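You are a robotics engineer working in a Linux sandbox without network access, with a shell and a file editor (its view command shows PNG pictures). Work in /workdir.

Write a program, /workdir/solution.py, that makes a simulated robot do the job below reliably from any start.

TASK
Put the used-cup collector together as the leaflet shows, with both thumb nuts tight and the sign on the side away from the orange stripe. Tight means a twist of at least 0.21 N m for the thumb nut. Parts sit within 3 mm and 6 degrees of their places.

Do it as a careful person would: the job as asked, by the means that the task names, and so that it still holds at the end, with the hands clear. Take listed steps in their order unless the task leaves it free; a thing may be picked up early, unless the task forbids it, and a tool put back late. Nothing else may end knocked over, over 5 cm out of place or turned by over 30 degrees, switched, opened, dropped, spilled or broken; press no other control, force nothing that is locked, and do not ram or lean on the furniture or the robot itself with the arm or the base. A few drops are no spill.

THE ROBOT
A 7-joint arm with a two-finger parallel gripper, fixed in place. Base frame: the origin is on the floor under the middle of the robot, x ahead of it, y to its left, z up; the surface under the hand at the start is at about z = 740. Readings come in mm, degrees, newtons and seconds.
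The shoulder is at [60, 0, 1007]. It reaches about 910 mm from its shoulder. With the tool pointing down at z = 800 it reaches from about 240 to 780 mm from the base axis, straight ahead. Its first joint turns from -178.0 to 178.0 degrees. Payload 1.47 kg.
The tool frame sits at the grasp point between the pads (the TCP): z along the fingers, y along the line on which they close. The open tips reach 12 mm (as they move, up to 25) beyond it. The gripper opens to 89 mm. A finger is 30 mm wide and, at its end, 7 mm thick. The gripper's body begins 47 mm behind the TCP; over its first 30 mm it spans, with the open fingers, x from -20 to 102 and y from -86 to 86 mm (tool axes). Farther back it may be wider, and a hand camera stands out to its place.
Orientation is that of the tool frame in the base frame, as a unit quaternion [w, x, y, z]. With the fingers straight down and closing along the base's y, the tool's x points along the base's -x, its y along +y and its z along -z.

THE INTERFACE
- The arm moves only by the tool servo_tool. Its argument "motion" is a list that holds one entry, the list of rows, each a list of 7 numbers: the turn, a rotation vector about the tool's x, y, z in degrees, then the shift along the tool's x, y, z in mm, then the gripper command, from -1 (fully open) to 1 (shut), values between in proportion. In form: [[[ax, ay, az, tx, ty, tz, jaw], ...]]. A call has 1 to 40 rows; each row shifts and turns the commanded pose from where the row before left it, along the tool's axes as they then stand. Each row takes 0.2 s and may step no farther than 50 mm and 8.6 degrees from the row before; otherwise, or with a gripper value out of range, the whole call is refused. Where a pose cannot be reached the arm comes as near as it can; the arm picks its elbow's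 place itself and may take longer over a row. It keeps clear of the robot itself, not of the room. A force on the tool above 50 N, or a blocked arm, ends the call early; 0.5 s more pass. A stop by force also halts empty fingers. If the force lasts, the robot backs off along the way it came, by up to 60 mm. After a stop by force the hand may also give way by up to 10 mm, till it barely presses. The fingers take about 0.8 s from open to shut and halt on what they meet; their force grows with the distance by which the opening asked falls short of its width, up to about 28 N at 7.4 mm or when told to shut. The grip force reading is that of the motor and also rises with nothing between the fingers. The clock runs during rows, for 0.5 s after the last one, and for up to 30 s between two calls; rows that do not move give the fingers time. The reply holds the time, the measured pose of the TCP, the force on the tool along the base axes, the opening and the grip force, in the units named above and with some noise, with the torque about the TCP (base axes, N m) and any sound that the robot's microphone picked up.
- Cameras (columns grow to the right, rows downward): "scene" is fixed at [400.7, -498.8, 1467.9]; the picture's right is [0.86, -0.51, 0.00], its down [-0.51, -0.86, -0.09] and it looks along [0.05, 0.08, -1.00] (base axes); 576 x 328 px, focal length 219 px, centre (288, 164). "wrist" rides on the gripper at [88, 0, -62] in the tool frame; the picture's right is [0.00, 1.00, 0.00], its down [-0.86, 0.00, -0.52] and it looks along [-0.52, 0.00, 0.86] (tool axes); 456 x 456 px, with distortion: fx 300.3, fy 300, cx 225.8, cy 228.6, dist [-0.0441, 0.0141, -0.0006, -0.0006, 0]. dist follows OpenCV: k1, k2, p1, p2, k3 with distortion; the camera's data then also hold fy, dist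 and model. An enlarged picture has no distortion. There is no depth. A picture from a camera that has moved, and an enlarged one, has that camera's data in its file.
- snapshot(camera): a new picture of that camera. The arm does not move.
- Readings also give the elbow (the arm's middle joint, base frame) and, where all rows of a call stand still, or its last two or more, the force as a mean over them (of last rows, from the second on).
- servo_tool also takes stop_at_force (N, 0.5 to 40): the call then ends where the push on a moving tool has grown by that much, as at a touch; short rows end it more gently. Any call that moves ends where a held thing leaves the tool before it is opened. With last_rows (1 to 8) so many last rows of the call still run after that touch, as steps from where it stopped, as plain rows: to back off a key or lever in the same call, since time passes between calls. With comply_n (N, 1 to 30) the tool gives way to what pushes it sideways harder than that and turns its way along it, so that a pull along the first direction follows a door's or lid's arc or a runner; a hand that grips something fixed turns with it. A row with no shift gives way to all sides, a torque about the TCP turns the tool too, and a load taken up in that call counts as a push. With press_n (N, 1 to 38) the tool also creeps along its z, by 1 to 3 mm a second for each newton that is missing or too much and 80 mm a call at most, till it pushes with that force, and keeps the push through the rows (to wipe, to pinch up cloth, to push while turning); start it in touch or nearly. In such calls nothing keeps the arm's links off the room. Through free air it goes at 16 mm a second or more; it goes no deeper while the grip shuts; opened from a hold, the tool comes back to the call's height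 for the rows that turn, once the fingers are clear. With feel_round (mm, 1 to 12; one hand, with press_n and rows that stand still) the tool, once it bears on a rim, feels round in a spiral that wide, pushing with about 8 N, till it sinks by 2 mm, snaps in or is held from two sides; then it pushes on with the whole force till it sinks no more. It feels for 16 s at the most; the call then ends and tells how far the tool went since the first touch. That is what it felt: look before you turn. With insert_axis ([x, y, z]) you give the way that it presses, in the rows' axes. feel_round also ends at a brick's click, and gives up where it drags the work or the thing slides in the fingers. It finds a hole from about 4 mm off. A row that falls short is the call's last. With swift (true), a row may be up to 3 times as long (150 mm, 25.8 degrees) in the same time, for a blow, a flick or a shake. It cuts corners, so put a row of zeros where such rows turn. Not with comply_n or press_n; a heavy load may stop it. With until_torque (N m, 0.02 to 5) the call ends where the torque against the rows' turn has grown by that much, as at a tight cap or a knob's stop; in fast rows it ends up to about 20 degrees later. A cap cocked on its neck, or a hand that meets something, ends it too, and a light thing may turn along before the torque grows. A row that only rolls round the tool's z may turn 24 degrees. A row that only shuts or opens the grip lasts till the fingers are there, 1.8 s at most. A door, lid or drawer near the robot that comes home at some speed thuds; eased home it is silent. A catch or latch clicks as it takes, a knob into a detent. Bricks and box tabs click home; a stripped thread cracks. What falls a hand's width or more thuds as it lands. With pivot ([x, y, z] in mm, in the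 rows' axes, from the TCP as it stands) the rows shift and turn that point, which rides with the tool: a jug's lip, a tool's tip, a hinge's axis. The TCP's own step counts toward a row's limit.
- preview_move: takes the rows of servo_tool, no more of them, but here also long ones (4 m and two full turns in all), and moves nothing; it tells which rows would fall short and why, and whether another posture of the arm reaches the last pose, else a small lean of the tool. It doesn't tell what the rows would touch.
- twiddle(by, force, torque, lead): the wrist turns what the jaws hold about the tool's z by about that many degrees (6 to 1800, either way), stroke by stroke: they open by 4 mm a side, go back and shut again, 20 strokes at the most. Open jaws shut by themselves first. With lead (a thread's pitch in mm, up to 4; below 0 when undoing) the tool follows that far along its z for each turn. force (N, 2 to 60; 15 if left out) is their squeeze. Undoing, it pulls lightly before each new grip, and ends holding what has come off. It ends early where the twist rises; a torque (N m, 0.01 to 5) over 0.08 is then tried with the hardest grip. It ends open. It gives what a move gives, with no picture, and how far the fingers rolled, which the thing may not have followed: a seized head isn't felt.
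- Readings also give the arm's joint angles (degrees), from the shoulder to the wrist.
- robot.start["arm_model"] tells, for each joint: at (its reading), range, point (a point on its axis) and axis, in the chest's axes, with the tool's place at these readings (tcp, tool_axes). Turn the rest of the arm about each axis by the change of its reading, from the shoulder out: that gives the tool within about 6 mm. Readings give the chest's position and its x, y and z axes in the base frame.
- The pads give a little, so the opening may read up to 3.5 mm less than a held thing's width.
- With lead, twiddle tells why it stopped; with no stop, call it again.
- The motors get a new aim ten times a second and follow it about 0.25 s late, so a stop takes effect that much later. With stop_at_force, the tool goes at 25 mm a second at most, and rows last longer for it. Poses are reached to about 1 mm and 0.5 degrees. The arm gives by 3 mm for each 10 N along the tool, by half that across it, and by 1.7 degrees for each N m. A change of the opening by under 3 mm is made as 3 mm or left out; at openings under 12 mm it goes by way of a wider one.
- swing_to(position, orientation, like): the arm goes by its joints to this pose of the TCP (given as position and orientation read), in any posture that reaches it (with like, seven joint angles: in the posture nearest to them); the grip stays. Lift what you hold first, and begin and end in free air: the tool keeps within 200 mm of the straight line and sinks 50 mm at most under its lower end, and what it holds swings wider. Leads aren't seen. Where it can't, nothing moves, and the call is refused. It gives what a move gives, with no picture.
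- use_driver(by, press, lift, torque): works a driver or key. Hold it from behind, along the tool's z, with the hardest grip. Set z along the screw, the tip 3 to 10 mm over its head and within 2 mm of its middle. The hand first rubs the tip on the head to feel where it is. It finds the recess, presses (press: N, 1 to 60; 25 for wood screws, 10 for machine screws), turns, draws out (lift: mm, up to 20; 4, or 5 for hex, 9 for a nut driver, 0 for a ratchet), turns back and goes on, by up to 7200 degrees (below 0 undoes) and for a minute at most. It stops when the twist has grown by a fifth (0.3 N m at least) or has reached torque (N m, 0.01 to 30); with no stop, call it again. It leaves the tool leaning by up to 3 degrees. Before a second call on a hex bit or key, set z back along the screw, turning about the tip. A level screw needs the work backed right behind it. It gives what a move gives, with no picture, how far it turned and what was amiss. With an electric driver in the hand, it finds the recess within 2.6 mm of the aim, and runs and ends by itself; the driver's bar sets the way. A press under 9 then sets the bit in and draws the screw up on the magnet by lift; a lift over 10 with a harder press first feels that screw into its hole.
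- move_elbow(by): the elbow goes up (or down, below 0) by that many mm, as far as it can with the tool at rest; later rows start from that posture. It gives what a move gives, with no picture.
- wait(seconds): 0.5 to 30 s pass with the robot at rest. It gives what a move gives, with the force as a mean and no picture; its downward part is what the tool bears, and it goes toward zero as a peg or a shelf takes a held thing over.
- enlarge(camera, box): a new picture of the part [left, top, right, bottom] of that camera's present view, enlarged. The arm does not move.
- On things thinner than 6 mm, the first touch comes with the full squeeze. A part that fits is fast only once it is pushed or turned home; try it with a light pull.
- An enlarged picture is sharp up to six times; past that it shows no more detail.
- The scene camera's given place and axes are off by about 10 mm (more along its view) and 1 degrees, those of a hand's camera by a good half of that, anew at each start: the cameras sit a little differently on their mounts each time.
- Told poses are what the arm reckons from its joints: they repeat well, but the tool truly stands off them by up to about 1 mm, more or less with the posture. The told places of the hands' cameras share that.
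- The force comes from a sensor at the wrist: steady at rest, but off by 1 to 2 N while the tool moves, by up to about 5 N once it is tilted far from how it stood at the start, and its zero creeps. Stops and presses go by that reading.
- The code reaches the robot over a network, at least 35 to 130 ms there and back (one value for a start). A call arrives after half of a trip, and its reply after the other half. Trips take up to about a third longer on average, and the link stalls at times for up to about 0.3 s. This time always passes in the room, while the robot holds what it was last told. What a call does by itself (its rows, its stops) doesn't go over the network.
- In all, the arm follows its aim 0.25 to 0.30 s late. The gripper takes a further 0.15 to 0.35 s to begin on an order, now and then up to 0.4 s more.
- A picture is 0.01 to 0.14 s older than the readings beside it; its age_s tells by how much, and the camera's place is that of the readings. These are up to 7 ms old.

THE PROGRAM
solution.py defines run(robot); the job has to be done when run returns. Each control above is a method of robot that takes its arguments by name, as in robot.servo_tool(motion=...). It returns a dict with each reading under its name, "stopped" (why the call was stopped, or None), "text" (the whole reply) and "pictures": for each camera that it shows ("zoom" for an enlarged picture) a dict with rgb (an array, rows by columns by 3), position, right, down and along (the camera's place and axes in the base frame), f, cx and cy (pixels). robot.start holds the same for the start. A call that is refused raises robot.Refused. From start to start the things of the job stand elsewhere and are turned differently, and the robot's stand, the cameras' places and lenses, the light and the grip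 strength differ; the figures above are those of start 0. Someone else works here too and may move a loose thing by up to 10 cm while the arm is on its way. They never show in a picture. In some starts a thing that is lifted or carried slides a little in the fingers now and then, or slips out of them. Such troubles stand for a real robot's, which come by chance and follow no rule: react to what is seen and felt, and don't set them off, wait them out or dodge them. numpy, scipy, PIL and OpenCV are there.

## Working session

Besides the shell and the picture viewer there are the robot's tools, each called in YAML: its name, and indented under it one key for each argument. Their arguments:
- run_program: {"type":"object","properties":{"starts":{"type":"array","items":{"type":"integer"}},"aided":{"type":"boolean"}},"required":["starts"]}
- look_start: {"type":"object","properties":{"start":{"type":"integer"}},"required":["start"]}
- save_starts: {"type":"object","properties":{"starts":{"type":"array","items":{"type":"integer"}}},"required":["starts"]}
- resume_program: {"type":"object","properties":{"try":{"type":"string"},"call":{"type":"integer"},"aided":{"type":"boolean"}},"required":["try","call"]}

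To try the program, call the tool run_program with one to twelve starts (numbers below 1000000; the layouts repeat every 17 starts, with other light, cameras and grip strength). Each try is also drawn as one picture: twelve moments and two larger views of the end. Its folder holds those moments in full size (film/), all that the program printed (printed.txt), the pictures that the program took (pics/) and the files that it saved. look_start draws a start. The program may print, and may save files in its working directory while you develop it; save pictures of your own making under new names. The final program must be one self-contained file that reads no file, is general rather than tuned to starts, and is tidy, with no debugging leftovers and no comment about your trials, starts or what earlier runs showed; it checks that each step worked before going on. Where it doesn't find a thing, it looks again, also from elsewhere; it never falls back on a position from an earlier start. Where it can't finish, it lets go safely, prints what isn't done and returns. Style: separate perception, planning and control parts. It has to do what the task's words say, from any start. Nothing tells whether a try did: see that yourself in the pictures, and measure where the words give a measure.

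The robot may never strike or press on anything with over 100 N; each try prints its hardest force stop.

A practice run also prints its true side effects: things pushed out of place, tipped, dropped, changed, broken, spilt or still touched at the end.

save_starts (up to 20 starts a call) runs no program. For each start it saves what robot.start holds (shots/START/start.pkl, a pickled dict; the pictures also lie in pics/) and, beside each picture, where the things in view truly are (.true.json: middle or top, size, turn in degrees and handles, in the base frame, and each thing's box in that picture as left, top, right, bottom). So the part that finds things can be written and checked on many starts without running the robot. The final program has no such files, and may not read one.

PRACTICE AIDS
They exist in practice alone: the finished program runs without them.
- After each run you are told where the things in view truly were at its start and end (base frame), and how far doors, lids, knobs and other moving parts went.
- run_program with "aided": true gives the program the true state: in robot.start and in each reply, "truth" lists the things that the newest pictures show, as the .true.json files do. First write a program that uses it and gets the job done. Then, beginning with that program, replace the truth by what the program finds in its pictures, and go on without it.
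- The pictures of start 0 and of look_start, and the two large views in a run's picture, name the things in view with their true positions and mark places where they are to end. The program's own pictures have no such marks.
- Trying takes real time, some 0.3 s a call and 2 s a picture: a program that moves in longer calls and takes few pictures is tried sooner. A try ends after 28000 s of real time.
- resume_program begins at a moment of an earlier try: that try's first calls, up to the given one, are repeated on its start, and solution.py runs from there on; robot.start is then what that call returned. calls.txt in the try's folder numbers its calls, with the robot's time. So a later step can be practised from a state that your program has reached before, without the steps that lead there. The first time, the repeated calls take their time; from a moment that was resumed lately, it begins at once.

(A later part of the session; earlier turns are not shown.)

```bash
cd /workdir/dev; cat mont.py; R=../runs/037_start133; python mont.py /tmp/m.png 4 1 $R/n076.png $R/n079.png $R/n081.png $R/n083.png; sed -n 1,200p src/d_perception.py
```

```text
import sys,cv2,numpy as np,os
def mont(ims,nc):
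    ims=list(ims)
    h=max(i.shape[0] for i in ims); w=max(i.shape[1] for i in ims)
    ims=[cv2.copyMakeBorder(i,0,h-i.shape[0],0,w-i.shape[1],0) for i in ims]
    while len(ims)%nc: ims=ims+[np.zeros_like(ims[0])]
    return np.vstack([np.hstack(ims[i:i+nc]) for i in range(0,len(ims),nc)])
if __name__=='__main__':
    out,nc,mode=sys.argv[1],int(sys.argv[2]),sys.argv[3]
    ims=[]
    for f in sys.argv[4:]:
        im=cv2.imread(f)
        if 'r' in mode: im=im[::-1,::-1].copy()
        if 'g' in mode: im=(255*(im/255.)**0.6).astype(np.uint8)
        if 'h' in mode: im=cv2.resize(im,None,fx=.5,fy=.5,interpolation=cv2.INTER_AREA)
        if 'l' in mode: cv2.putText(im,os.path.basename(f)[:-4],(3,14),0,0.5,(0,0,255),1)
        ims.append(im)
    cv2.imwrite(out,mont(ims,nc))
# ============================================================================
# Perception
# ============================================================================

FINGER_WIDTH = 30
FINGER = (0, 18, 38, 50, 75, 90, 120), (7, 10, 16, 36, 42, 42, 18)  # its thickness at these distances behind the tip


def tip_reach(opening):
    """How far the fingertips stand out beyond the TCP: the fingers swing on 55 mm links."""
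    return np.sqrt(55 ** 2 - (opening / 2 - 9) ** 2) - 29.9


def finger_corners(opening):
    """For each finger, the corners of its tapering stretches, in the tool frame."""
    sections = list(zip(*FINGER))
    return [np.array([(edge * FINGER_WIDTH / 2, side * (opening / 2 + y), tip_reach(opening) - back)
                      for back, thickness in stretch for y in (0, thickness) for edge in SIDES])
            for side in SIDES for stretch in zip(sections, sections[1:])]


def hidden(points, eye, things):
    """Which points lie behind one of these things."""
    behind = np.zeros(len(points), bool)
    ways, lengths = unit(eye - points), np.linalg.norm(eye - points, axis=1)
    for thing in things:
        back = inverse(thing.at)
        for bulk in thing.part.bulk:
            offset, radius = apply(thing.at, bulk.middle) - points, np.linalg.norm(bulk.half)
            near = np.flatnonzero(~behind & (np.linalg.norm(np.cross(offset, ways), axis=1) < radius))
            gone, least = np.full(len(near), 5.), np.full(len(near), np.inf)
            for _ in range(14 if len(near) else 0):
                ahead = bulk.distance(apply(back, points[near] + gone[:, None] * ways[near]))
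                gone, least = np.minimum(gone + np.maximum(ahead, 3), lengths[near]), np.minimum(least, ahead)
            behind[near] = least < .7
    return behind


class Camera:
    """The hand camera: its told place on the tool, and how it truly sits on its mount."""

    def __init__(self, picture, tool):
        self.on_tool = inverse(tool) @ pose(picture["position"], self.axes(picture))
        self.focal, self.centre = picture["f"], np.array([picture["cx"], picture["cy"]])
        self.width = picture["rgb"].shape[1]
        self.mount = np.eye(4)
        self.balance = np.ones(3, np.float32)  # gains that take out the colour cast

    @staticmethod
    def axes(picture):
        return Rotation.from_matrix(np.c_[picture["right"], picture["down"], picture["along"]]).as_matrix()

    def set_balance(self, view, grey_points):
        cast = np.median(view.read(view.rgb / self.balance + 4, view.project(grey_points))[0], 0)
        self.balance = (cast.mean() / cast).clip(.8, 1.25).astype(np.float32)

    def box_around(self, tool, points):
        """The square of the picture that holds these points."""
        seen = apply(inverse(tool @ self.on_tool @ self.mount), points)
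        pixels = np.clip(seen[:, :2] / np.maximum(seen[:, 2:], 1) * self.focal + self.centre, 0, self.width)
        low, high = pixels.min(0), pixels.max(0)
        side = int(np.clip((high - low).max() + 10, self.width / 5, self.width))
        left, top = np.clip((low + high - side) / 2, 0, self.width - side).astype(int).tolist()
        return [left, top, left + side, top + side]


class View:
    """One undistorted picture of the hand camera."""

    def __init__(self, camera, picture, tcp, opening):
        self.camera, self.tool = camera, pose(tcp, camera.axes(picture) @ camera.on_tool[:3, :3].T)
        self.told = self.tool @ camera.on_tool
        self.focal, self.centre = picture["f"], np.array([picture["cx"], picture["cy"]]) - .5
        self.rgb = cv2.GaussianBlur(picture["rgb"] * camera.balance, (0, 0), .9)
        self.free = np.zeros(self.rgb.shape[:2], np.uint8)
        self.free[4:-4, 4:-4] = 1
        for corners in finger_corners(opening):
            self.cover(apply(self.tool, corners))
        across, down = (cv2.Sobel(self.rgb, cv2.CV_32F, dx, 1 - dx, scale=1 / 8) for dx in (1, 0))
        xx, yy, xy = (across ** 2).sum(2), (down ** 2).sum(2), (across * down).sum(2)
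        self.grain = max(np.sqrt(np.median(xx + yy)), .5)
        self._directions = {0: np.dstack([xx - yy, 2 * xy]) / (xx + yy + (2.5 * self.grain) ** 2)[..., None]}
        self._paints = {}

    @property
    def pose(self):
        return self.told @ self.camera.mount

    def project(self, points, camera_pose=None):
        seen = apply(inverse(self.pose if camera_pose is None else camera_pose), points)
        return seen[..., :2] / np.maximum(seen[..., 2:], 1) * self.focal + self.centre

    def scale(self, point):
        """mm per pixel at a point."""
        return np.linalg.norm(point - self.pose[:3, 3]) / self.focal

    def cover(self, corners, margin=1.):
        """Leaves out the stretch of the picture that a convex thing hides."""
        hull = cv2.convexHull(np.clip(self.project(corners), -5000, 5000).astype(np.int32))
        cv2.fillPoly(self.free, [hull], 0)
        cv2.polylines(self.free, [hull], True, 0, 4 + int(2 * margin / self.scale(corners.mean(0))))

    def read(self, layer, pixels):
        """A layer's values at these pixels, and whether each is in clear view."""
        x, y = (np.clip(pixels[..., i] + .5, 0, layer.shape[1 - i] - 1).astype(int) for i in (0, 1))
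        return layer[y, x], self.free[y, x] > 0

    def directions(self, blur):
        """The edges' doubled normal directions; near unit length on any clear edge."""
        blur = round(blur)
        if blur not in self._directions:
            self._directions[blur] = cv2.GaussianBlur(self._directions[0], (0, 0), blur)
        return self._directions[blur]

    def paint(self, name):
        """Where the picture has this kind of colour."""
        if name not in self._paints:
            r, g, b = np.moveaxis(self.rgb + 4, 2, 0)
            neutral = (np.abs(np.log(b / r)) < .28) & (np.abs(np.log(g * g / (r * b))) < .25)
            self._paints[name] = {
                "green": (g > 1.25 * r) & (g > .98 * b),
                "orange": (r > 1.35 * g) & (r > 1.7 * b),
                "yellow": (g > 1.4 * b) & (r > .9 * g) & (r < 1.4 * g),
                "dark": neutral & (g < .9 * np.median(g)),
                "pale": neutral & (g > .6 * np.median(g)),
                "neutral": neutral,
                "any": g > 0}[name]
        return self._paints[name]

    def outline(self, shape, at, spacing=5, blockers=()):
        """The shape's edge points that the camera can see, and their normals in the picture."""
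        eye = apply(inverse(at), self.pose[:3, 3])
        points, ways = shape.edges(eye, spacing * self.scale(at[:3, 3]))
        pixels = self.project(apply(at, points))
        keep = (np.abs(pixels / len(self.free) - .5) < .6).all(1)
        keep[keep] = ~shape.hides(points[keep], eye)
        keep[keep] = ~hidden(apply(at, points[keep]), self.pose[:3, 3], blockers)
        along = unit(self.project(apply(at, points[keep] + .1 * ways[keep])) - pixels[keep])
        return points[keep], np.c_[along[:, 1], -along[:, 0]]

    def edge_match(self, points, normals, blur=0):
        """How well sets of points lie on edges with these normals (up to 1), and the share in view."""
        found, clear = self.read(self.directions(blur), self.project(points))
        wanted = np.c_[normals[:, 0] ** 2 - normals[:, 1] ** 2, 2 * normals[:, 0] * normals[:, 1]]
        count = clear.sum(-1)
        return ((found * wanted).sum(-1) * clear).sum(-1) / np.maximum(count, 12), count / max(len(normals), 1)

    def paint_match(self, name, points):
        """The share of each set of points that has this colour, and the share in view."""
        found, clear = self.read(self.paint(name), self.project(points))
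        return (found & clear).sum(-1) / np.maximum(clear.sum(-1), 1), clear.mean(-1)

    def nearest_edges(self, pixels, normals, reach):
        """For each pixel, how far along its normal the nearest clear edge is, and how sure that is."""
        steps = np.arange(-reach - 1, reach + 1.01, .5)
        colours = 0
        for aside in (-2, 0, 2):
            grid = pixels[:, None] + normals[:, None] * steps[:, None] + aside * normals[:, None, ::-1] * [1, -1]
            colours += cv2.remap(self.rgb, grid.astype(np.float32), None, cv2.INTER_CUBIC,
                                 borderMode=cv2.BORDER_REPLICATE) / 3
        slope = np.linalg.norm(colours[:, 2:] - colours[:, :-2], axis=2) / self.grain
        before, here, after, steps = slope[:, :-2], slope[:, 1:-1], slope[:, 2:], steps[2:-2]
        merit = ((here > before) & (here >= after)) * (
            np.minimum(here, 8) * np.exp(-(steps / reach) ** 2) + .01 * here)
        best = np.arange(len(pixels)), merit.argmax(1)
        bend = np.minimum(before[best] - 2 * here[best] + after[best], -1e-6)
        offsets = steps[best[1]] + np.clip(.25 * (before[best] - after[best]) / bend, -.5, .5)
        return offsets, np.clip((here[best] - 1.3) / 3, 0, 1) * (merit[best] > 0) * self.read(self.free, pixels)[1]


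class Sighting:
    """A part's pose as some pictures show it, with the share of its edges that were found there."""

    def __init__(self, views, part, at, blockers):
        self.at, seen = at, []
        # Pictures from different postures disagree by a fraction of a millimetre.
        play = np.array(list(itertools.product(np.arange(-.9, 1, .3) if len(views) > 1 else [0], repeat=2)))
        for view in views:
            points, normals = view.outline(part.shape, at, blockers=blockers)
            edges, clear = view.edge_match(apply(at, points) + (play @ view.pose[:3, :2].T)[:, None], normals)
            seen.append((edges.max(), view.paint_match(part.paint, apply(at, part.flecks))[0],
                         clear.mean() * len(points) / max(len(view.outline(part.shape, at)[0]), 1)))
        shown = np.array(seen)[:, 2]
        self.edges, paint, self.in_view = np.average(seen, 0, shown + 1e-6)
        enough = np.minimum(shown / .3, 1).sum() / min(len(views), 2)
        self.merit = self.edges * min(1, .5 + paint) * min(1, enough)


def measure(views, part, guess, spread, blockers=(), frame=None):
    """Fits a part's edges to one or more pictures.

    `spread` is how far the guess may be off, as a twist in `frame` (the part's middle, level, if left out).
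    """
    frame = pose(apply(guess, part.middle)) if frame is None else frame
    spread, local = np.maximum(spread, 1e-3), inverse(frame) @ guess

    def placed(values):
        return frame @ twist(values) @ local

    def outlines(values, spacing):
```

View /tmp/m.png

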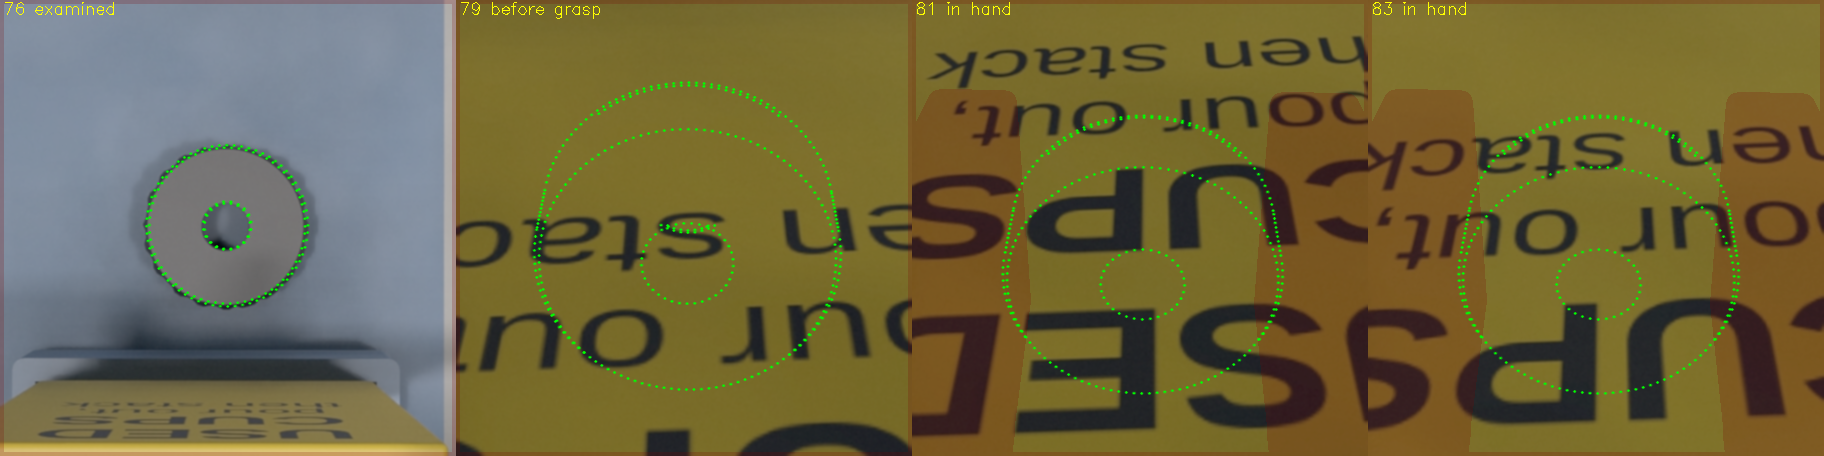

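```bash
cd /workdir/runs; for s in 128 129 130 135; do echo "== $s"; grep -v "still there\|collector" 037_start$s/notes.txt | awk '/dropped/{n=NR} {a[NR]=$0} END{for(i=n;i<=NR && i<n+16;i++) print a[i]}' | cut -c1-210; done; sed -n 200,483p ../dev/src/d_perception.py
```

```text
== 128
109/447 dropped: drain funnel [-76.76 -59.57 241.24]
111/469 search: drain funnel m0.79 e0.79 v1.00 at[-83.6 -47.3   8. ] tilt69.7 m0.50 e0.50 v1.00 at[-82.8 -49.1  55.7] tilt114.7 m0.37 e0.37 v1.00 at[ -95.6 -123.2   85. ] tilt159.4
115/481 examined: drain funnel m0.83 e0.83 v1.00 at[-83.8 -47.5   8.1] tilt68.9
118/487 pushed: drain funnel [13.02 73.86  0.  ] [-0.69  0.55 11.16] stopped in row 12: the force on the tool
119/506 search: drain funnel m0.77 e0.77 v1.00 at[-83.7 -47.5   7.6] tilt69.4 m0.52 e0.52 v1.00 at[-85.  -43.6  33. ] tilt93.1 m0.45 e0.45 v1.00 at[-63.9 -51.8  12.8] tilt70.7
123/518 examined: drain funnel m0.83 e0.83 v1.00 at[-83.5 -47.5   8.2] tilt69.0
126/524 pushed: drain funnel [13.02 73.86  0.  ] [-0.42  0.15 11.56] stopped in row 12: the force on the tool
127/543 search: drain funnel m0.78 e0.78 v1.00 at[-83.6 -47.4   7.4] tilt69.2 m0.43 e0.50 v1.00 at[-83.3 -56.   63.5] tilt129.2 m0.36 e0.36 v1.00 at[-88.3 -85.8  85.8] tilt159.5
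131/555 examined: drain funnel m0.84 e0.84 v1.00 at[-83.5 -47.5   7.9] tilt68.8
134/561 pushed: drain funnel [13.02 73.86  0.  ] [-0.66  0.13 10.16] stopped in row 12: the force on the tool
135/580 search: drain funnel m0.78 e0.78 v1.00 at[-83.7 -47.3   7.2] tilt69.2 m0.52 e0.52 v1.00 at[-84.1 -43.5  32.9] tilt92.9 m0.42 e0.42 v1.00 at[-63.5 -48.6  46. ] tilt105.7
139/592 examined: drain funnel m0.84 e0.84 v1.00 at[-83.7 -47.6   7.9] tilt68.9
142/598 pushed: drain funnel [37.5  64.95  0.  ] [-0.05 -0.63 23.51] stopped in row 9: the force on the tool 
143/617 search: drain funnel m0.78 e0.78 v1.00 at[-83.6 -47.3   7.8] tilt69.3 m0.52 e0.52 v1.00 at[-83.6 -43.4  35.5] tilt94.9 m0.42 e0.42 v1.00 at[-65.2 -49.   49.1] tilt107.4
147/629 examined: drain funnel m0.82 e0.82 v1.00 at[-83.8 -47.5   8. ] tilt69.0
150/635 pushed: drain funnel [13.02 73.86  0.  ] [-0.17 -0.26 11.16] stopped in row 12: the force on the tool
== 129
10/80 dropped: drain bottle [-40.03 -45.67 138.46]
12/102 search: drain bottle m0.75 e0.77 v1.00 at[-81.7  41.8  25. ] tilt89.1 m0.40 e0.40 v1.00 at[-83.3 -45.9  21.9] tilt46.5 m0.40 e0.57 v1.00 at[-77.3  31.6  65.5] tilt117.6
16/114 examined: drain bottle m0.82 e0.82 v1.00 at[-81.8  42.   25.4] tilt89.1
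19/122 pushed: drain bottle [-26.81 -22.5    0.  ] [-24.44 -19.91   1.15] None
20/140 search: drain bottle m0.78 e0.83 v1.00 at[-82.3  17.2  24.7] tilt89.2 m0.45 e0.45 v1.00 at[-85.5 -81.2  28.5] tilt91.5 m0.44 e0.45 v0.99 at[-82.9  -3.6  12.8] tilt19.0
24/152 examined: drain bottle m0.81 e0.82 v1.00 at[-82.6  17.4  25.4] tilt89.1
27/160 pushed: drain bottle [26.81 22.5   0.  ] [23.63 21.24  0.45] None
28/178 search: drain bottle m0.81 e0.83 v0.99 at[-81.8  43.9  25. ] tilt89.2 m0.41 e0.41 v1.00 at[-87.2 -44.3  22.4] tilt50.0 m0.40 e0.40 v1.00 at[ 0.1  0.6 21.2] tilt28.4
32/190 examined: drain bottle m0.80 e0.83 v1.00 at[-82.   44.2  25.1] tilt88.9
35/190 TROUBLE: there is no way to take the drain bottle
37/211 search: drain bottle m0.78 e0.78 v0.99 at[-82.   43.3  31.8] tilt94.3 m0.43 e0.43 v1.00 at[ 4.7 -1.7 16. ] tilt32.3 m0.41 e0.41 v1.00 at[-87.2 -44.5  21.4] tilt49.2
41/223 examined: drain bottle m0.82 e0.83 v0.99 at[-82.   44.2  25.2] tilt89.1
44/223 TROUBLE: there is no way to take the drain bottle
46/244 search: drain bottle m0.82 e0.83 v0.99 at[-81.8  44.   25.2] tilt89.0 m0.42 e0.42 v0.99 at[ 5.3 -2.4 14.4] tilt32.0 m0.40 e0.41 v0.99 at[-82.1  23.   11.8] tilt14.9
50/256 examined: drain bottle m0.81 e0.83 v1.00 at[-82.   44.1  25.1] tilt88.9
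53/256 TROUBLE: there is no way to take the drain bottle
== 130
77/294 dropped: thumb nut [   1.48 -198.47  184.74]
79/316 search: thumb nut m0.77 e0.77 v1.00 at[  55.7 -193.8   -0.9] tilt0.3 m0.17 e0.40 v0.97 at[ -1.7  -6.9 161.7] tilt8.9 m0.17 e0.17 v0.93 at[   0.5 -147.3  152.4] tilt2.7
83/328 examined: thumb nut m0.73 e0.73 v1.00 at[  55.5 -193.4    0.4] tilt0.3
86/328 TROUBLE: there is no way to take the thumb nut
88/349 search: thumb nut m0.71 e0.71 v0.93 at[  53.2 -196.5    2.6] tilt15.9 m0.29 e0.49 v0.87 at[ 102.4 -348.5    5. ] tilt31.5 m0.22 e0.22 v1.00 at[  14.9 -155.5  165.8] tilt8.0
92/361 examined: thumb nut m0.73 e0.73 v1.00 at[  55.4 -193.5    0.5] tilt0.3
95/361 TROUBLE: there is no way to take the thumb nut
97/382 search: thumb nut m0.72 e0.72 v0.93 at[  52.9 -195.9    2.3] tilt17.3 m0.25 e0.46 v0.93 at[ 102.3 -347.6    6.5] tilt30.7 m0.20 e0.20 v1.00 at[  13.7 -155.5  166.6] tilt4.2
101/394 examined: thumb nut m0.74 e0.74 v1.00 at[  55.4 -193.7    0.7] tilt0.7
104/394 TROUBLE: there is no way to take the thumb nut
106/415 search: thumb nut m0.71 e0.71 v0.93 at[  52.6 -196.     2.3] tilt18.3 m0.26 e0.44 v0.94 at[ 109.2 -344.6   13.4] tilt62.3 m0.19 e0.19 v1.00 at[  14.  -155.   166.4] tilt5.8
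110/427 examined: thumb nut m0.73 e0.73 v1.00 at[  55.6 -193.5    0.5] tilt0.4
113/427 TROUBLE: there is no way to take the thumb nut
115/448 search: thumb nut m0.73 e0.73 v0.93 at[  53.3 -196.4    2.7] tilt14.8 m0.23 e0.48 v0.94 at[ 104.7 -352.5   10.5] tilt57.0 m0.21 e0.39 v0.98 at[  97.3 -338.5   10.7] tilt32.9
119/460 examined: thumb nut m0.74 e0.74 v1.00 at[  55.5 -193.6    0.6] tilt0.6
122/460 TROUBLE: there is no way to take the thumb nut
== 135
82/304 dropped: thumb nut [-101.76  115.04  199.42]
84/326 search: thumb nut m0.62 e0.62 v0.68 at[ 78.7 138.  115.9] tilt118.0 m0.36 e0.36 v1.00 at[-13.4   8.  173. ] tilt27.5 m0.34 e0.34 v1.00 at[-277.    93.     7.5] tilt22.9
88/338 examined: thumb nut m0.54 e0.54 v1.00 at[ 87.3 122.4 112.7] tilt91.5
91/338 TROUBLE: there is no way to take the thumb nut
93/359 search: thumb nut m0.47 e0.47 v0.95 at[ 90.3 -71.4 116.6] tilt93.8 m0.37 e0.39 v0.94 at[ 77.6 135.1 112.8] tilt87.3 m0.36 e0.67 v0.28 at[105.6 -56.9 100.2] tilt1.7
97/371 examined: thumb nut m0.45 e0.45 v1.00 at[ 90.5 -71.4 116.5] tilt93.5
100/371 TROUBLE: there is no way to take the thumb nut
102/392 search: thumb nut m0.36 e0.68 v0.31 at[ 105.2 -177.7   99.3] tilt1.9 m0.33 e0.60 v0.25 at[ 108.4 -139.4  100.2] tilt0.1 m0.30 e0.57 v0.34 at[105.8 -48.1 101.6] tilt1.0
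106/408 search: thumb nut m0.36 e0.36 v1.00 at[  10.3 -146.8  174.1] tilt14.3 m0.31 e0.31 v0.94 at[ 90.8 -71.3 113.7] tilt87.0 m0.23 e0.43 v0.32 at[104.1 -29.   99. ] tilt1.0
110/420 examined: thumb nut m0.20 e0.26 v1.00 at[   4.2 -146.2  172. ] tilt17.1
113/432 examined: thumb nut m0.41 e0.45 v1.00 at[ 75.9 -53.8 114.7] tilt90.0
116/448 search: thumb nut m0.36 e0.36 v0.88 at[ -2.7  12.8 169.4] tilt30.8 m0.28 e0.52 v0.27 at[105.1 -73.3 100.8] tilt1.4 m0.27 e0.27 v0.97 at[ 91.1 -71.8 115.7] tilt89.5
120/460 examined: thumb nut m0.17 e0.17 v1.00 at[  5.6   5.2 171.5] tilt28.3
123/472 examined: thumb nut m0.51 e0.54 v0.97 at[ 75.7 -63.5 113.4] tilt90.0
126/472 TROUBLE: there is no way to take the thumb nut
128/493 search: thumb nut m0.37 e0.69 v0.30 at[ 105.5 -177.9   99.1] tilt2.0 m0.32 e0.32 v0.93 at[ 65.7 -56.4 114.4] tilt100.7 m0.30 e0.57 v0.18 at[109.5 -41.5 100.4] tilt0.2
    def outlines(values, spacing):
        every = [(view, *view.outline(part.shape, placed(values), spacing, blockers)) for view in views]
        return [outline for outline in every if len(outline[1]) >= 12]

    def narrow():
        """Narrows the spread down by trying many poses on ever less blurred edges."""
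        random = np.random.default_rng(0)
        values, scatter = np.zeros(6), np.diag(spread ** 2.)
        for remaining in range(6, 0, -1):
            tried = np.vstack([values, random.multivariate_normal(values, scatter, 500)])
            turns = Rotation.from_rotvec(tried[:, 3:], degrees=True).as_matrix()
            merit = -.002 * ((tried / spread) ** 2).sum(1)
            for view, points, normals in outlines(values, 8):
                moved = apply(frame, apply(local, points) @ turns.transpose(0, 2, 1) + tried[:, None, :3])
                blur = np.clip(.4 * np.abs(np.diff(view.project(moved[:40]), axis=0)).mean(), 1, 2 * remaining)
                match, in_view = view.edge_match(moved, normals, blur)
                merit += match * np.sqrt(in_view / max(in_view[0], .05)).clip(0, 1) / len(views)
            best = tried[np.argsort(-merit)[:20]]
            values, scatter = best[:5].mean(0), np.cov(best.T) + .02 * scatter
        return values

    def settle(values):
        """Moves the pose till the part's outline lies on the pictures' edges."""
        for reach in (5, 4, 3, 3, 2.5, 2.5):
            stiffness, pull = np.diag(2 / spread ** 2), -2 * values / spread ** 2
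            for view, points, normals in outlines(values, 5):
                pixels = view.project(apply(placed(values), points))
                offsets, weights = view.nearest_edges(pixels, normals, reach)
                weights = weights / (1 + (offsets / (.35 * reach)) ** 2) ** 1.5
                effect = np.array([((view.project(apply(placed(values + nudge), points)) - pixels) * normals).sum(1)
                                   for nudge in 1e-3 * np.eye(6)]) / 1e-3
                stiffness, pull = stiffness + (effect * weights) @ effect.T, pull + (effect * weights) @ offsets
            values = values + np.linalg.solve(stiffness, pull)
        return Sighting(views, part, placed(values), blockers)

    near, far = settle(np.zeros(6)), settle(narrow())
    return far if far.edges > near.edges + .015 else near


class Ground:
    """The heights of the table and of the upright things on it, around a place."""
    CELL, REACH = 3, 390

    def __init__(self, centre, things):
        self.corner, span = centre[:2] - self.REACH, np.arange(0, 2 * self.REACH, self.CELL)
        places = np.dstack([*np.meshgrid(*(self.corner[:, None] + span), indexing="ij"), np.zeros((len(span),) * 2)])
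        self.heights = np.full(places.shape[:2], TABLE)
        for thing in things:
            for bulk in thing.part.bulk if thing.upright else ():
                places[..., 2] = level = apply(thing.at, bulk.middle)[2]
                above = bulk.distance(apply(inverse(thing.at), places) * [1, 1, 0] + bulk.middle * Z) < -1
                if bulk.half[1] + bulk.half[0] > 15:  # nothing comes to rest on a post
                    self.heights[above] = np.maximum(self.heights[above], level + bulk.half[2])

    def dropped(self, origins, part, way):
        """These origins, raised or lowered till the part, turned this way, bears on the ground."""
        middle = apply(way, part.middle)
        points = apply(way, part.skin)
        points = points[points[:, 2] < middle[2] + 1]
        places = origins[:, None, :2] + (middle + .8 * (points - middle))[:, :2]
        x, y = np.moveaxis(np.clip((places - self.corner) / self.CELL + .5, 0, len(self.heights) - 1).astype(int), -1, 0)
        return np.c_[origins[:, :2], (self.heights[x, y] - points[:, 2]).max(1)]


def candidates(views, part, ways, places, step, agreeing, most=6, ground=None):
    """The likeliest poses of a part that lies in one of these ways at one of these places, or on the ground there.

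    A pose counts for as much as the weakest of its `agreeing` best pictures makes of it.
    """
    anchor = part.middle
    if part.landmark and not ground:
        landmark, anchor = part.landmark
        near = candidates(views, landmark, part.rests[:1], places, step, agreeing, 10)
        places = np.vstack([places[:0]] + [grid(pose([*at[:2, 3], places[0, 2]]), (-4, 5), (-4, 5), 4) for at in near])
    found = []
    for way in ways:
        origins = places - apply(way, anchor) * [1, 1, 0]
        origins = ground.dropped(origins, part, way) if ground else origins
        flecks = origins[:, None] + apply(way, part.flecks[:12])
        painted = np.array([np.all(np.greater(view.paint_match(part.paint, flecks), .55), 0) for view in views])
        likely = np.flatnonzero(painted.sum(0) >= agreeing)
        tiles = np.unique((places[likely, :2] - places[:1, :2]) // 90, axis=0, return_inverse=True)[1].ravel()
        for tile in np.unique(tiles):
            members = likely[tiles == tile]
            merits = np.zeros((len(views), len(members)))
            for i in np.flatnonzero(painted[:, members].any(1)):
                points, normals = views[i].outline(part.shape, shifted(way, origins[members].mean(0)),
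                                                   max(3, part.size / 40 / views[i].scale(origins[members[0]])))
                blur = .5 * step / views[i].scale(origins[members[0]])
                match, in_view = views[i].edge_match(origins[members, None] + apply(way, points), normals, blur)
                merits[i] = match * painted[i, members] * np.minimum(in_view / .8, 1)
            merits = np.sort(merits, 0)[-agreeing]
            for _ in range(2):
                best = merits.argmax()
                found.append((merits[best], shifted(way, origins[members[best]])))
                merits[np.linalg.norm(places[members] - places[members[best]], axis=1) < 20] = 0
    chosen = []
    for merit, at in sorted(found, key=lambda item: -item[0]):
        if len(chosen) < most and merit > .05 and not any(same_pose(part, at, other, 12, 20) for other in chosen):
            chosen.append(at)
    return chosen


def same_pose(part, a, b, distance, angle):
    """Whether two poses of a part agree, but for turns that do not show."""
    spin = angle_between(a[:3, 0], b[:3, 0]) if part.symmetry else 0
    spin = min(spin, 180 - spin) if part.symmetry == 180 else spin
    return (np.linalg.norm(apply(a, part.middle) - apply(b, part.middle)) < distance
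            and max(angle_between(a[:3, 2], b[:3, 2]), spin) < angle)


def seated(part, at, seat):
    """Whether a part is in its seat, but for its play there and what pictures can tell."""
    return same_pose(part, at, seat, 7 if part is SIGN else 3.5, 5.5)


def ways_to_lie(part, rest):
    """The rest pose, turned about the upright in steps fine enough for a search."""
    if not part.symmetry and abs(rest[2, 2]) > .99:
        return [rest]
    span = part.symmetry if part.symmetry and rest[2, 2] > .99 else 360
    return [pose(rotation=turn(Z, a)) @ rest for a in np.arange(0, span, np.clip(1500 / part.size, 4, 15))]


def grid(frame, x_range, y_range, step):
    return apply(frame, list(itertools.product(np.arange(*x_range, step), np.arange(*y_range, step), [0])))


def calibrate(camera, sightings, base):
    """Sets the camera's mount so that all (view, pose) sightings of the base agree; returns the base's pose."""
    marks = np.array([(x, y, DECK + 8) for x in (-40, 40) for y in (-120, 0, 120)]
                     + [(0, side * POST_Y, .7 * POST_TOP) for side in SIDES])
    seen = [view.project(apply(at, marks)) for view, at in sightings]
    spread = np.array([8, 8, 8, 1, 1, 1, 30, 30, 1, .15, .15, 5])

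    def misses(values):
        points = apply(base @ twist(values[6:]), marks)
        return np.r_[np.ravel([(view.project(points, view.told @ twist(values[:6])) - pixels)
                               * view.scale(base[:3, 3]) / .6 for (view, _), pixels in zip(sightings, seen)]),
                     values / spread]

    values = least_squares(misses, np.zeros(12), loss="soft_l1").x
    camera.mount = twist(values[:6])
    return base @ twist(values[6:])


def slack(shift, rise, tilt, spin):
    """How far a pose may be off: level and upright, in mm, then in tilt and in spin."""
    return np.array([shift, shift, rise, tilt, tilt, spin], float)


def levelled(at, height=TABLE):
    """The upright pose at this height that has the same place and heading."""
    return pose([*at[:2, 3], height], turn(Z, heading(at[:3, 0])))


def settled(part, at, level):
    """The pose set right for a part that rests on a table at this level, or None if it does not."""
    for rest in part.rests:
        down = at[:3, :3] @ rest[2, :3]
        if angle_between(down, Z) < 6:
            middle, rotation = apply(at, part.middle), turn_between(down, Z) @ at[:3, :3]
            height = level + apply(rest, part.middle)[2]
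            if abs(height - middle[2]) < 5:
                return pose([*middle[:2], height] - rotation @ part.middle, rotation)
    return None


def find(views, part, places, step, taken, count=1):
    """The poses of up to `count` parts of a kind that lie flat on the table, apart from the things `taken`."""
    found, spread = [], slack(5, 4, 3, 3) if part is PLATE else slack(5, 1.5, 1.5, 6)
    for rest in part.rests:
        for guess in candidates(views, part, ways_to_lie(part, rest), places, step, 2, 2 + 2 * count):
            paints = [(view, *view.paint_match(part.paint, apply(guess, part.flecks))) for view in views]
            showing = sorted((item for item in paints if item[2] > .75),
                             key=lambda item: -item[1] / item[0].scale(guess[:3, 3]))
            sightings = sorted((measure([view], part, guess, spread) for view, _, _ in showing[:3]),
                               key=lambda sighting: -sighting.merit)[:2]
            if len(sightings) == 2 and same_pose(part, sightings[0].at, sightings[1].at, 10, 15):
                found.append((np.mean([sighting.merit for sighting in sightings]), sightings[0].at))
        chosen = []
        for merit, at in sorted(found, key=lambda item: -item[0]):
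            others = taken + [Thing(part, other) for _, other in chosen]
            if merit > .48 and len(chosen) < count and not any(overlap(Thing(part, at), other) for other in others):
                chosen.append((merit, at))
        if len(chosen) == count and chosen[-1][0] > .68:
            break
    return [right_way_round(views, part, at) for _, at in chosen]


def ways_to_fall(part):
    """The ways a part may come to lie among other things, in steps fine enough for a search."""
    if part is PLATE:
        return ways_to_lie(part, np.eye(4))
    step = 15 if part.size > 80 else 30
    ways = [turn(Z, angle) @ turn(Y, tilt) for tilt in range(0, 91 if part in (TUBE, SIGN) else 181, step)
            for angle in np.linspace(0, 360, max(1, int(360 * np.sin(np.radians(tilt)) / step)), endpoint=False)]
    if part is SIGN:
        ways += [turn(Z, angle) @ turn(Y, tilt) @ turn(Z, roll) for angle in range(0, 180, step)
                 for tilt, roll in [(0, 0)] + [(90, roll) for roll in range(step, 180, step)]]
    return [pose(rotation=way) for way in ways]


def find_fallen(views, thing, centre, reach, step, others, hints=()):
    """Sightings of a thing that lies anyhow near a place, the best first; `hints` are poses to try as well.

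    It may lie on the table, on the other things, or in its seat.
    """
    part = thing.part
    solids = [(Bulk((4000, 4000), (0, TABLE)), np.eye(4))] + [(bulk, o.at) for o in others for bulk in o.part.bulk]
    places = grid(pose(centre * [1, 1, 0]), (-reach, reach + 1), (-reach, reach + 1), step)
    guesses = candidates(views, part, ways_to_fall(part), places, step, 2, 16, Ground(centre, others)) + list(hints)
    if thing.seat is not None and np.linalg.norm((thing.seat[:3, 3] - centre)[:2]) < reach + 20:
        guesses += [thing.seat, shifted(thing.seat, 8 * Z)]
    sightings = []
    for guess in guesses if len(views) > 1 else ():
        sighting = measure(views, part, guess, slack(step * .7 + 1, part.size / 30 + 1, 7, 7), others)
        if thing.seat is None or np.linalg.norm((sighting.at - thing.seat)[:3, 3]) > 12:
            points = apply(sighting.at, part.shape.edges(np.array([300., 0, 0]), 5)[0])
            sunk = -min(bulk.distance(apply(inverse(at), points)).min() for bulk, at in solids)
            sighting.merit /= 1 + (max(sunk - 1.2, 0) / 4) ** 2
        sighting.at = right_way_round(views, part, sighting.at)
        sightings.append(sighting)
    distinct = []
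    for sighting in sorted(sightings, key=lambda other: -other.merit):
        if not any(same_pose(part, sighting.at, other.at, 10, 180) for other in distinct):
            distinct.append(sighting)
    return distinct


def overlap(thing, other):
    """Whether a thing would stand inside another, or a loose one inside it."""
    return any(piece.distance(apply(inverse(outer.at), inner.middle)) < 0
               for inner, outer in [(thing, other), (other, thing)][:1 + other.loose] for piece in outer.part.bulk)


def slot_match(view, plate):
    points, normals = view.outline(SLOT, plate, 3)
    return max(np.prod(view.edge_match(apply(shifted(plate, plate[:3, 0] * dx), points), normals))
               for dx in np.arange(-2, 2.1, .5)) if len(points) else 0


def text_match(view, sign):
    """How much darker the sign's upper half is than its lower half."""
    halves = np.array([[(0, y, z + low) for y in range(-24, 25) for z in range(46)] for low in (5, 59)])
    red, clear = view.read(view.rgb[..., 0], view.project(apply(sign, halves)))
    return np.log(red[0].mean() / red[1].mean()) * (clear.mean() > .95)


def end_for_end(part):
    return pose(2 * part.middle, turn(X, 180))


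def right_way_round(views, part, at):
    """Tells apart two poses with the same outline: by the slot of the plate, and by the text of a fallen sign."""
    if part is PLATE:
        return max(at, at @ HALF_TURN, key=lambda plate: sum(slot_match(view, plate) for view in views))
    if part is SIGN and abs(at[2, 2]) < .7:
        return max(at, at @ end_for_end(SIGN), key=lambda sign: sum(text_match(view, sign) for view in views))
    return at


def sign_by_its_ends(view, at, pads):
    """The pose of a sign that shows edge on between the pads, from where its yellow begins and ends."""
    corners = apply(inverse(pads) @ at, [(0, y, z) for y in (-30, 30) for z in (0, 110)])
    tried = np.array(list(itertools.product(range(-3, 4), [0], np.arange(-25, 25, .5), [0], np.arange(-12, 12, .2), [0])))
    turns = Rotation.from_rotvec(tried[:, 3:], degrees=True).as_matrix()
    pixels = view.project(apply(pads, corners @ turns.transpose(0, 2, 1) + tried[:, None, :3]))
    ends = np.take_along_axis(pixels, pixels[..., 1:].argsort(1)[:, [0, -1]], 1)  # the uppermost and the lowest
    inward = np.array([[0, 1], [0, -1]])
    yellowness = np.log((view.rgb[..., 1] + 4) / (view.rgb[..., 2] + 4)).clip(0, .7)
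    steps = np.mean([side * view.read(yellowness, ends + side * distance * inward)[0]
                     for side in SIDES for distance in (1, 2, 3, 5)], 0)
    merit = steps.sum(1) - .01 * ((tried / [1, 1, 10, 1, 3, 1]) ** 2).sum(1)
    return pads @ twist(tried[merit.argmax()]) @ inverse(pads) @ at


def stripe_share(view, base):
    """How much of the stripe's place on the base's -x face is orange, and the share of it in view."""
    rows = np.array([[(-58, y, z) for y in range(-40, 41, 4)] for z in range(2, 13)])
    orange, in_view = view.paint_match("orange", apply(base, rows))
    return orange.max(), in_view.mean()
```

```bash
cd /workdir/dev; python mont.py /tmp/m.png 4 1 ../runs/037_start128/n111.png ../runs/037_start128/n115.png ../runs/037_start128/n118.png ../runs/037_start129/n012.png ../runs/037_start129/n013.png ../runs/037_start129/n019.png ../runs/037_start130/n079.png ../runs/037_start130/n083.png; cat src/b_shapes.py | sed -n 150,229p; cat src/e_kinematics.py
```

```text
            points = [(self.half[0] * np.cos(b), self.half[0] * np.sin(b), h) for b in a for h in z]
        else:
            points = [p for p in itertools.product(x, y, z) if (np.abs(p) >= self.half - 1e-6).any()]
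        return self.middle + np.array(points)


class Grip:
    """A way to hold a part: the fingers close on `point`, which lies `bite` behind their tips.

    With `corner`, a direction, it is the fingertips' foremost corner that way that goes to the point.
    """

    def __init__(self, point, bite, width, opening, spins=(0,), leans=range(-140, 141, 10), corner=None):
        self.point, self.bite, self.width, self.opening = np.array(point, float), bite, width, opening
        self.spins, self.leans, self.corner, self.offsets = spins, leans, corner, (0,)

    def cramped(self):
        """The same grip for tight places: the fingers are less open, and may be set off to one side."""
        grip = copy.copy(self)
        grip.opening = max(self.width + 7, 14)
        grip.offsets = (0, -9, 9) if self.corner is None and not self.point[1] else (0,)
        return grip


class Part:
    """A kind of thing: its looks, the room it takes, the ways it can lie on the table and how it is held.

    Its frame has the origin under its middle and z up, as it stands in the collector.
    """

    def __init__(self, name, shape, bulk, paint=None, painted=None, rests=(np.eye(4),), symmetry=0, landmark=None,
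                 grips=(), stopovers=None):
        self.name, self.shape, self.bulk, self.paint = name, shape, bulk, paint
        self.rests, self.grips = rests, [*grips, *(grip.cramped() for grip in grips)]  # the usual ones come first
        self.stopovers = stopovers or rests[:2]  # the ways it may be set down to be taken anew
        self.symmetry = symmetry  # the turn about z after which it looks the same; 0 if it is round
        self.landmark = landmark  # a round piece of it that is quick to find, and where that sits
        self.skin = np.vstack([piece.skin(15) for piece in bulk])
        low, high = self.skin.min(0), self.skin.max(0)
        self.middle, self.size = (low + high) / 2, np.linalg.norm(high - low)
        tried = np.random.default_rng(0).uniform(low, high, (6000, 3))
        self.flecks = tried[(painted or shape).contains(tried)][:40] if paint else tried[:0]  # points that show its paint


class Thing:
    """A part in its present place."""

    def __init__(self, part, at):
        self.part, self.at = part, at
        self.loose = bool(part.grips)  # it is still to be fitted
        self.doubtful = False          # it may lie otherwise than `at` says
        self.source = at               # where it was last picked up
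        self.seat = None               # where it is to go
        self.tried = []                # the tool poses from which taking it came to nothing

    @property
    def middle(self):
        return apply(self.at, self.part.middle)

    @property
    def skin(self):
        return apply(self.at, self.part.skin)

    @property
    def upright(self):
        return self.at[2, 2] > .97


def joined(things):
    """One part made of these things, in the frame of the first."""
    whole = copy.copy(things[0].part)
    whole.shape = Shape(*[Placed(thing.part.shape, inverse(things[0].at) @ thing.at) for thing in things])
    whole.paint, whole.landmark = "any", None
    return whole


def lying(tilt, height):
    return pose((0, 0, height), turn(Y, tilt))


# ============================================================================
# Planning
# ============================================================================

def hand(position, facing, lean=0.):
    """A tool pose with the fingers down and the camera looking towards `facing`.

    A positive lean swings the fingertips towards the camera's side.
    """
    return pose(position, turn(Z, facing) @ turn(Y, lean) @ np.diag([-1., 1, -1]))


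class Kinematics:
    """The arm's postures with the elbow straight up."""
    FREE = [0, 1, 3, 4, 5, 6]

    def __init__(self, start):
        model = start["arm_model"]
        chest = pose(start["chest position"], np.transpose(start["chest axes"]))
        self.rest, limits = np.array(model["at"]), np.array(model["range"])
        self.lowest = np.maximum(limits[:, 0] + 10, [-180, -50, -180, 36, -120, -60, -180])
        self.highest = np.minimum(limits[:, 1] - [10, 10, 10, 3, 10, 10, 10], [180, 180, 180, 180, 120, 180, 180])
        self.points = apply(chest, model["point"])
        self.axes = unit(np.array(model["axis"]) @ chest[:3, :3].T)
        self.tool = chest @ pose(model["tcp"], Rotation.from_matrix(np.transpose(model["tool_axes"])).as_matrix())
        self.shoulder = self.points[0]

    def forward(self, joints):
        """The tool's pose, and the point and the axis of each joint."""
        turns = Rotation.from_rotvec(self.axes * (joints - self.rest)[:, None], degrees=True).as_matrix()
        moved, points, axes = np.eye(4), [], []
        for point, axis, rotation in zip(self.points, self.axes, turns):
            points.append(apply(moved, point))
            axes.append(moved[:3, :3] @ axis)
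            moved = moved @ pose(point - rotation @ point, rotation)
        return moved @ self.tool, np.array(points), np.array(axes)

    def solve(self, tool):
        """Joint angles for a tool pose, or None where it is out of easy reach."""
        bearing = heading(tool[:3, 3] - 250 * tool[:3, 2] - self.shoulder)
        level = turn_between(tool[:3, 2], -Z) @ tool[:3, 0]
        joints = np.array([bearing, 10, 0, 100, 0, 70, wrap(bearing - heading(level))])
        for _ in range(30):
            reached, points, axes = self.forward(joints)
            miss = np.r_[tool[:3, 3] - reached[:3, 3], 3.5 * turn_vector(tool[:3, :3] @ reached[:3, :3].T)]
            if np.abs(miss).max() < .3:
                joints[6] = wrap(joints[6])
                within = ((joints > self.lowest) & (joints < self.highest)).all()
                return joints if within and abs(joints[5]) > 12 else None  # a straight wrist moves badly
            effect = np.c_[np.radians(np.cross(axes, reached[:3, 3] - points)), 3.5 * axes][self.FREE].T
            step = np.linalg.solve(effect.T @ effect + .02 * np.eye(6), effect.T @ miss)
            joints[self.FREE] += step * min(1, 25 / np.abs(step).max())
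        return None
```

View /tmp/m.png

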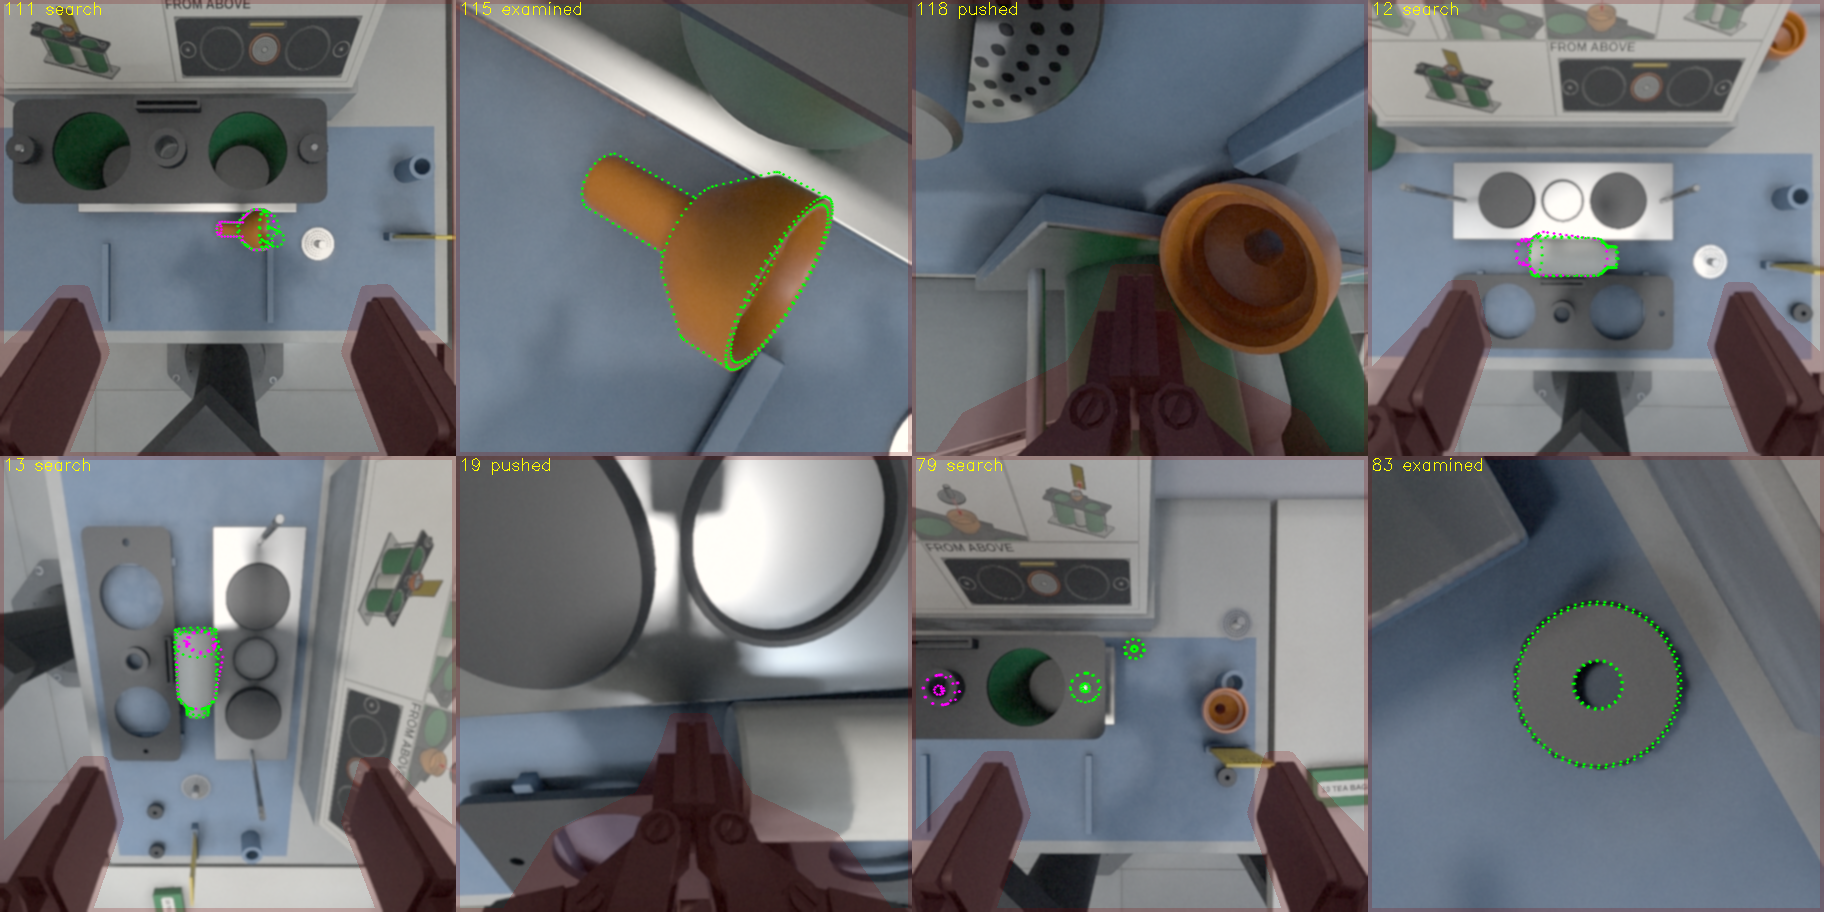

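```bash
cd /workdir/runs; for d in 035* 036* 037*; do awk -v d=$d '/TROUBLE/{t=$0} /dropped/{ if (t !~ /emulated/) {print d, $0; f=1} } /examined/{ if(f){print "        ->", $0; f=0} }' $d/notes.txt | cut -c1-130; done; sed -n '/^486 /,/^488 /p' 037_start128/calls_full.txt | cut -c1-300; grep -n "^48[2-6] " 037_start128/calls_full.txt | cut -c1-330
```

```text
035_start112 20/97 dropped: cup tube [ 18.33 311.12 309.7 ]
        -> 27/131 examined: cup tube m0.89 e0.89 v1.00 at[ 54.6 302.7  -0.4] tilt0.0
035_start112 70/241 dropped: thumb nut [ -52.61 -203.31  231.33]
        -> 76/276 examined: thumb nut m0.50 e0.50 v1.00 at[-181.3 -165.5   15.2] tilt90.1
035_start113 32/134 dropped: cup tube [ 63.03 176.03 307.71]
        -> 48/200 examined: cup tube m0.40 e0.40 v0.94 at[-68.9 437.6  53.6] tilt78.2
035_start118 9/67 dropped: drain bottle [ -55.1  -125.41  233.63]
        -> 15/101 examined: drain bottle m0.81 e0.81 v1.00 at[-101.3  -54.3   47.1] tilt97.4
036_start112 45/166 dropped: top plate [-164.92    0.45   82.61]
        -> 54/200 examined: top plate m0.78 e0.78 v0.91 at[-165.2    0.1   10.4] tilt0.1
036_start112 82/285 dropped: thumb nut [-143.55   -6.37  122.38]
        -> 88/319 examined: thumb nut m0.69 e0.69 v1.00 at[-257.  -107.    16.1] tilt179.6
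036_start113 68/243 dropped: thumb nut [-135.89 -185.26   67.76]
        -> 74/283 examined: thumb nut m0.74 e0.74 v1.00 at[-168.6 -262.9   15.3] tilt178.5
036_start113 132/513 dropped: sign [-115.57 -173.59  148.54]
        -> 138/547 examined: sign m0.91 e0.91 v1.00 at[-120.5 -193.8    3.9] tilt85.2
036_start122 106/404 dropped: sign [ -93.57 -245.32  144.83]
        -> 112/438 examined: sign m0.89 e0.89 v0.91 at[ -77.9 -252.4    1.7] tilt81.4
036_start122 131/500 dropped: sign [ 22.88 336.03  48.17]
        -> 137/534 examined: sign m0.92 e0.92 v1.00 at[-71.9 324.8   2.3] tilt89.9
036_start126 20/99 dropped: cup tube [-72.51 188.14 170.73]
        -> 27/133 examined: cup tube m0.79 e0.79 v1.00 at[-34.4 228.2  -0.3] tilt0.2
036_start126 109/420 dropped: strainer [-175.47 -212.33   76.46]
        -> 115/454 examined: strainer m0.87 e0.87 v1.00 at[-168.4 -223.5    0.1] tilt0.7
036_start126 131/501 dropped: sign [ -92.36 -329.15  144.83]
        -> 137/535 examined: sign m0.84 e0.84 v0.96 at[ -94.7 -331.6    1.4] tilt2.3
037_start129 10/80 dropped: drain bottle [-40.03 -45.67 138.46]
        -> 16/114 examined: drain bottle m0.82 e0.82 v1.00 at[-81.8  42.   25.4] tilt89.1
486 wait {'seconds': 0.5} -> [292.3, -414.3, 796.7] [1.4, -0.7, 0.4] [0.14, 0.15, 0.04] 0.0 23.1 []
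487 enlarge {'camera': 'wrist', 'box': [0, 0, 456, 456]} -> 
488 servo_tool {'rows': 6, 'sum': [0.0, -0.0, -0.0, -31.65, 5.58, -38.3], 'jaw': np.float64(1.0)} -> [292.8, -414.2, 846.7] [1.3, -0.3, -0.2] [0.09, 0.09, 0.0] 0.0 22.6 ["joints allow a turn about the tool's z of: [110.0, -240.0]"]
482:482 servo_tool {'rows': 2, 'sum': [0.0, 0.0, 0.0, 0.0, 0.0, 0.0], 'jaw': np.float64(1.0)} -> [254.4, -421.2, 951.6] [1.3, -0.3, 0.0] [0.04, 0.21, 0.01] 0.0 22.3 ["joints allow a turn about the tool's z of: [110.0, -240.0]"]
483:483 swing_to {'position': [266.8, -368.1, 942.9], 'like': [-77.1, -12.2, 0.0, 141.3, 51.2, 53.5, 80.2]} -> [266.9, -367.7, 942.5] [1.3, -1.1, 0.1] [0.18, 0.11, 0.07] 0.0 22.6 []
484:484 servo_tool {'rows': 5, 'sum': [-0.0, 0.0, -0.0, 39.99, -54.56, 99.12], 'jaw': np.float64(1.0)} -> [292.9, -415.0, 835.3] [1.3, -0.7, 0.1] [0.13, 0.12, 0.03] 0.0 22.7 ["joints allow a turn about the tool's z of: [110.0, -240.0]"]
485:485 servo_tool {'stop_at_force': 3, 'rows': 13, 'sum': [-0.0, -0.0, -0.0, 31.65, -5.58, 38.3], 'jaw': np.float64(1.0)} -> [292.4, -414.3, 796.7] [1.3, -0.6, 0.4] [0.13, 0.14, 0.03] 0.0 23.1 stopped in row 12: the force on the tool changed by as much as was asked; the commanded pose now lies on the row's line, as far along as
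486:486 wait {'seconds': 0.5} -> [292.3, -414.3, 796.7] [1.4, -0.7, 0.4] [0.14, 0.15, 0.04] 0.0 23.1 []
```

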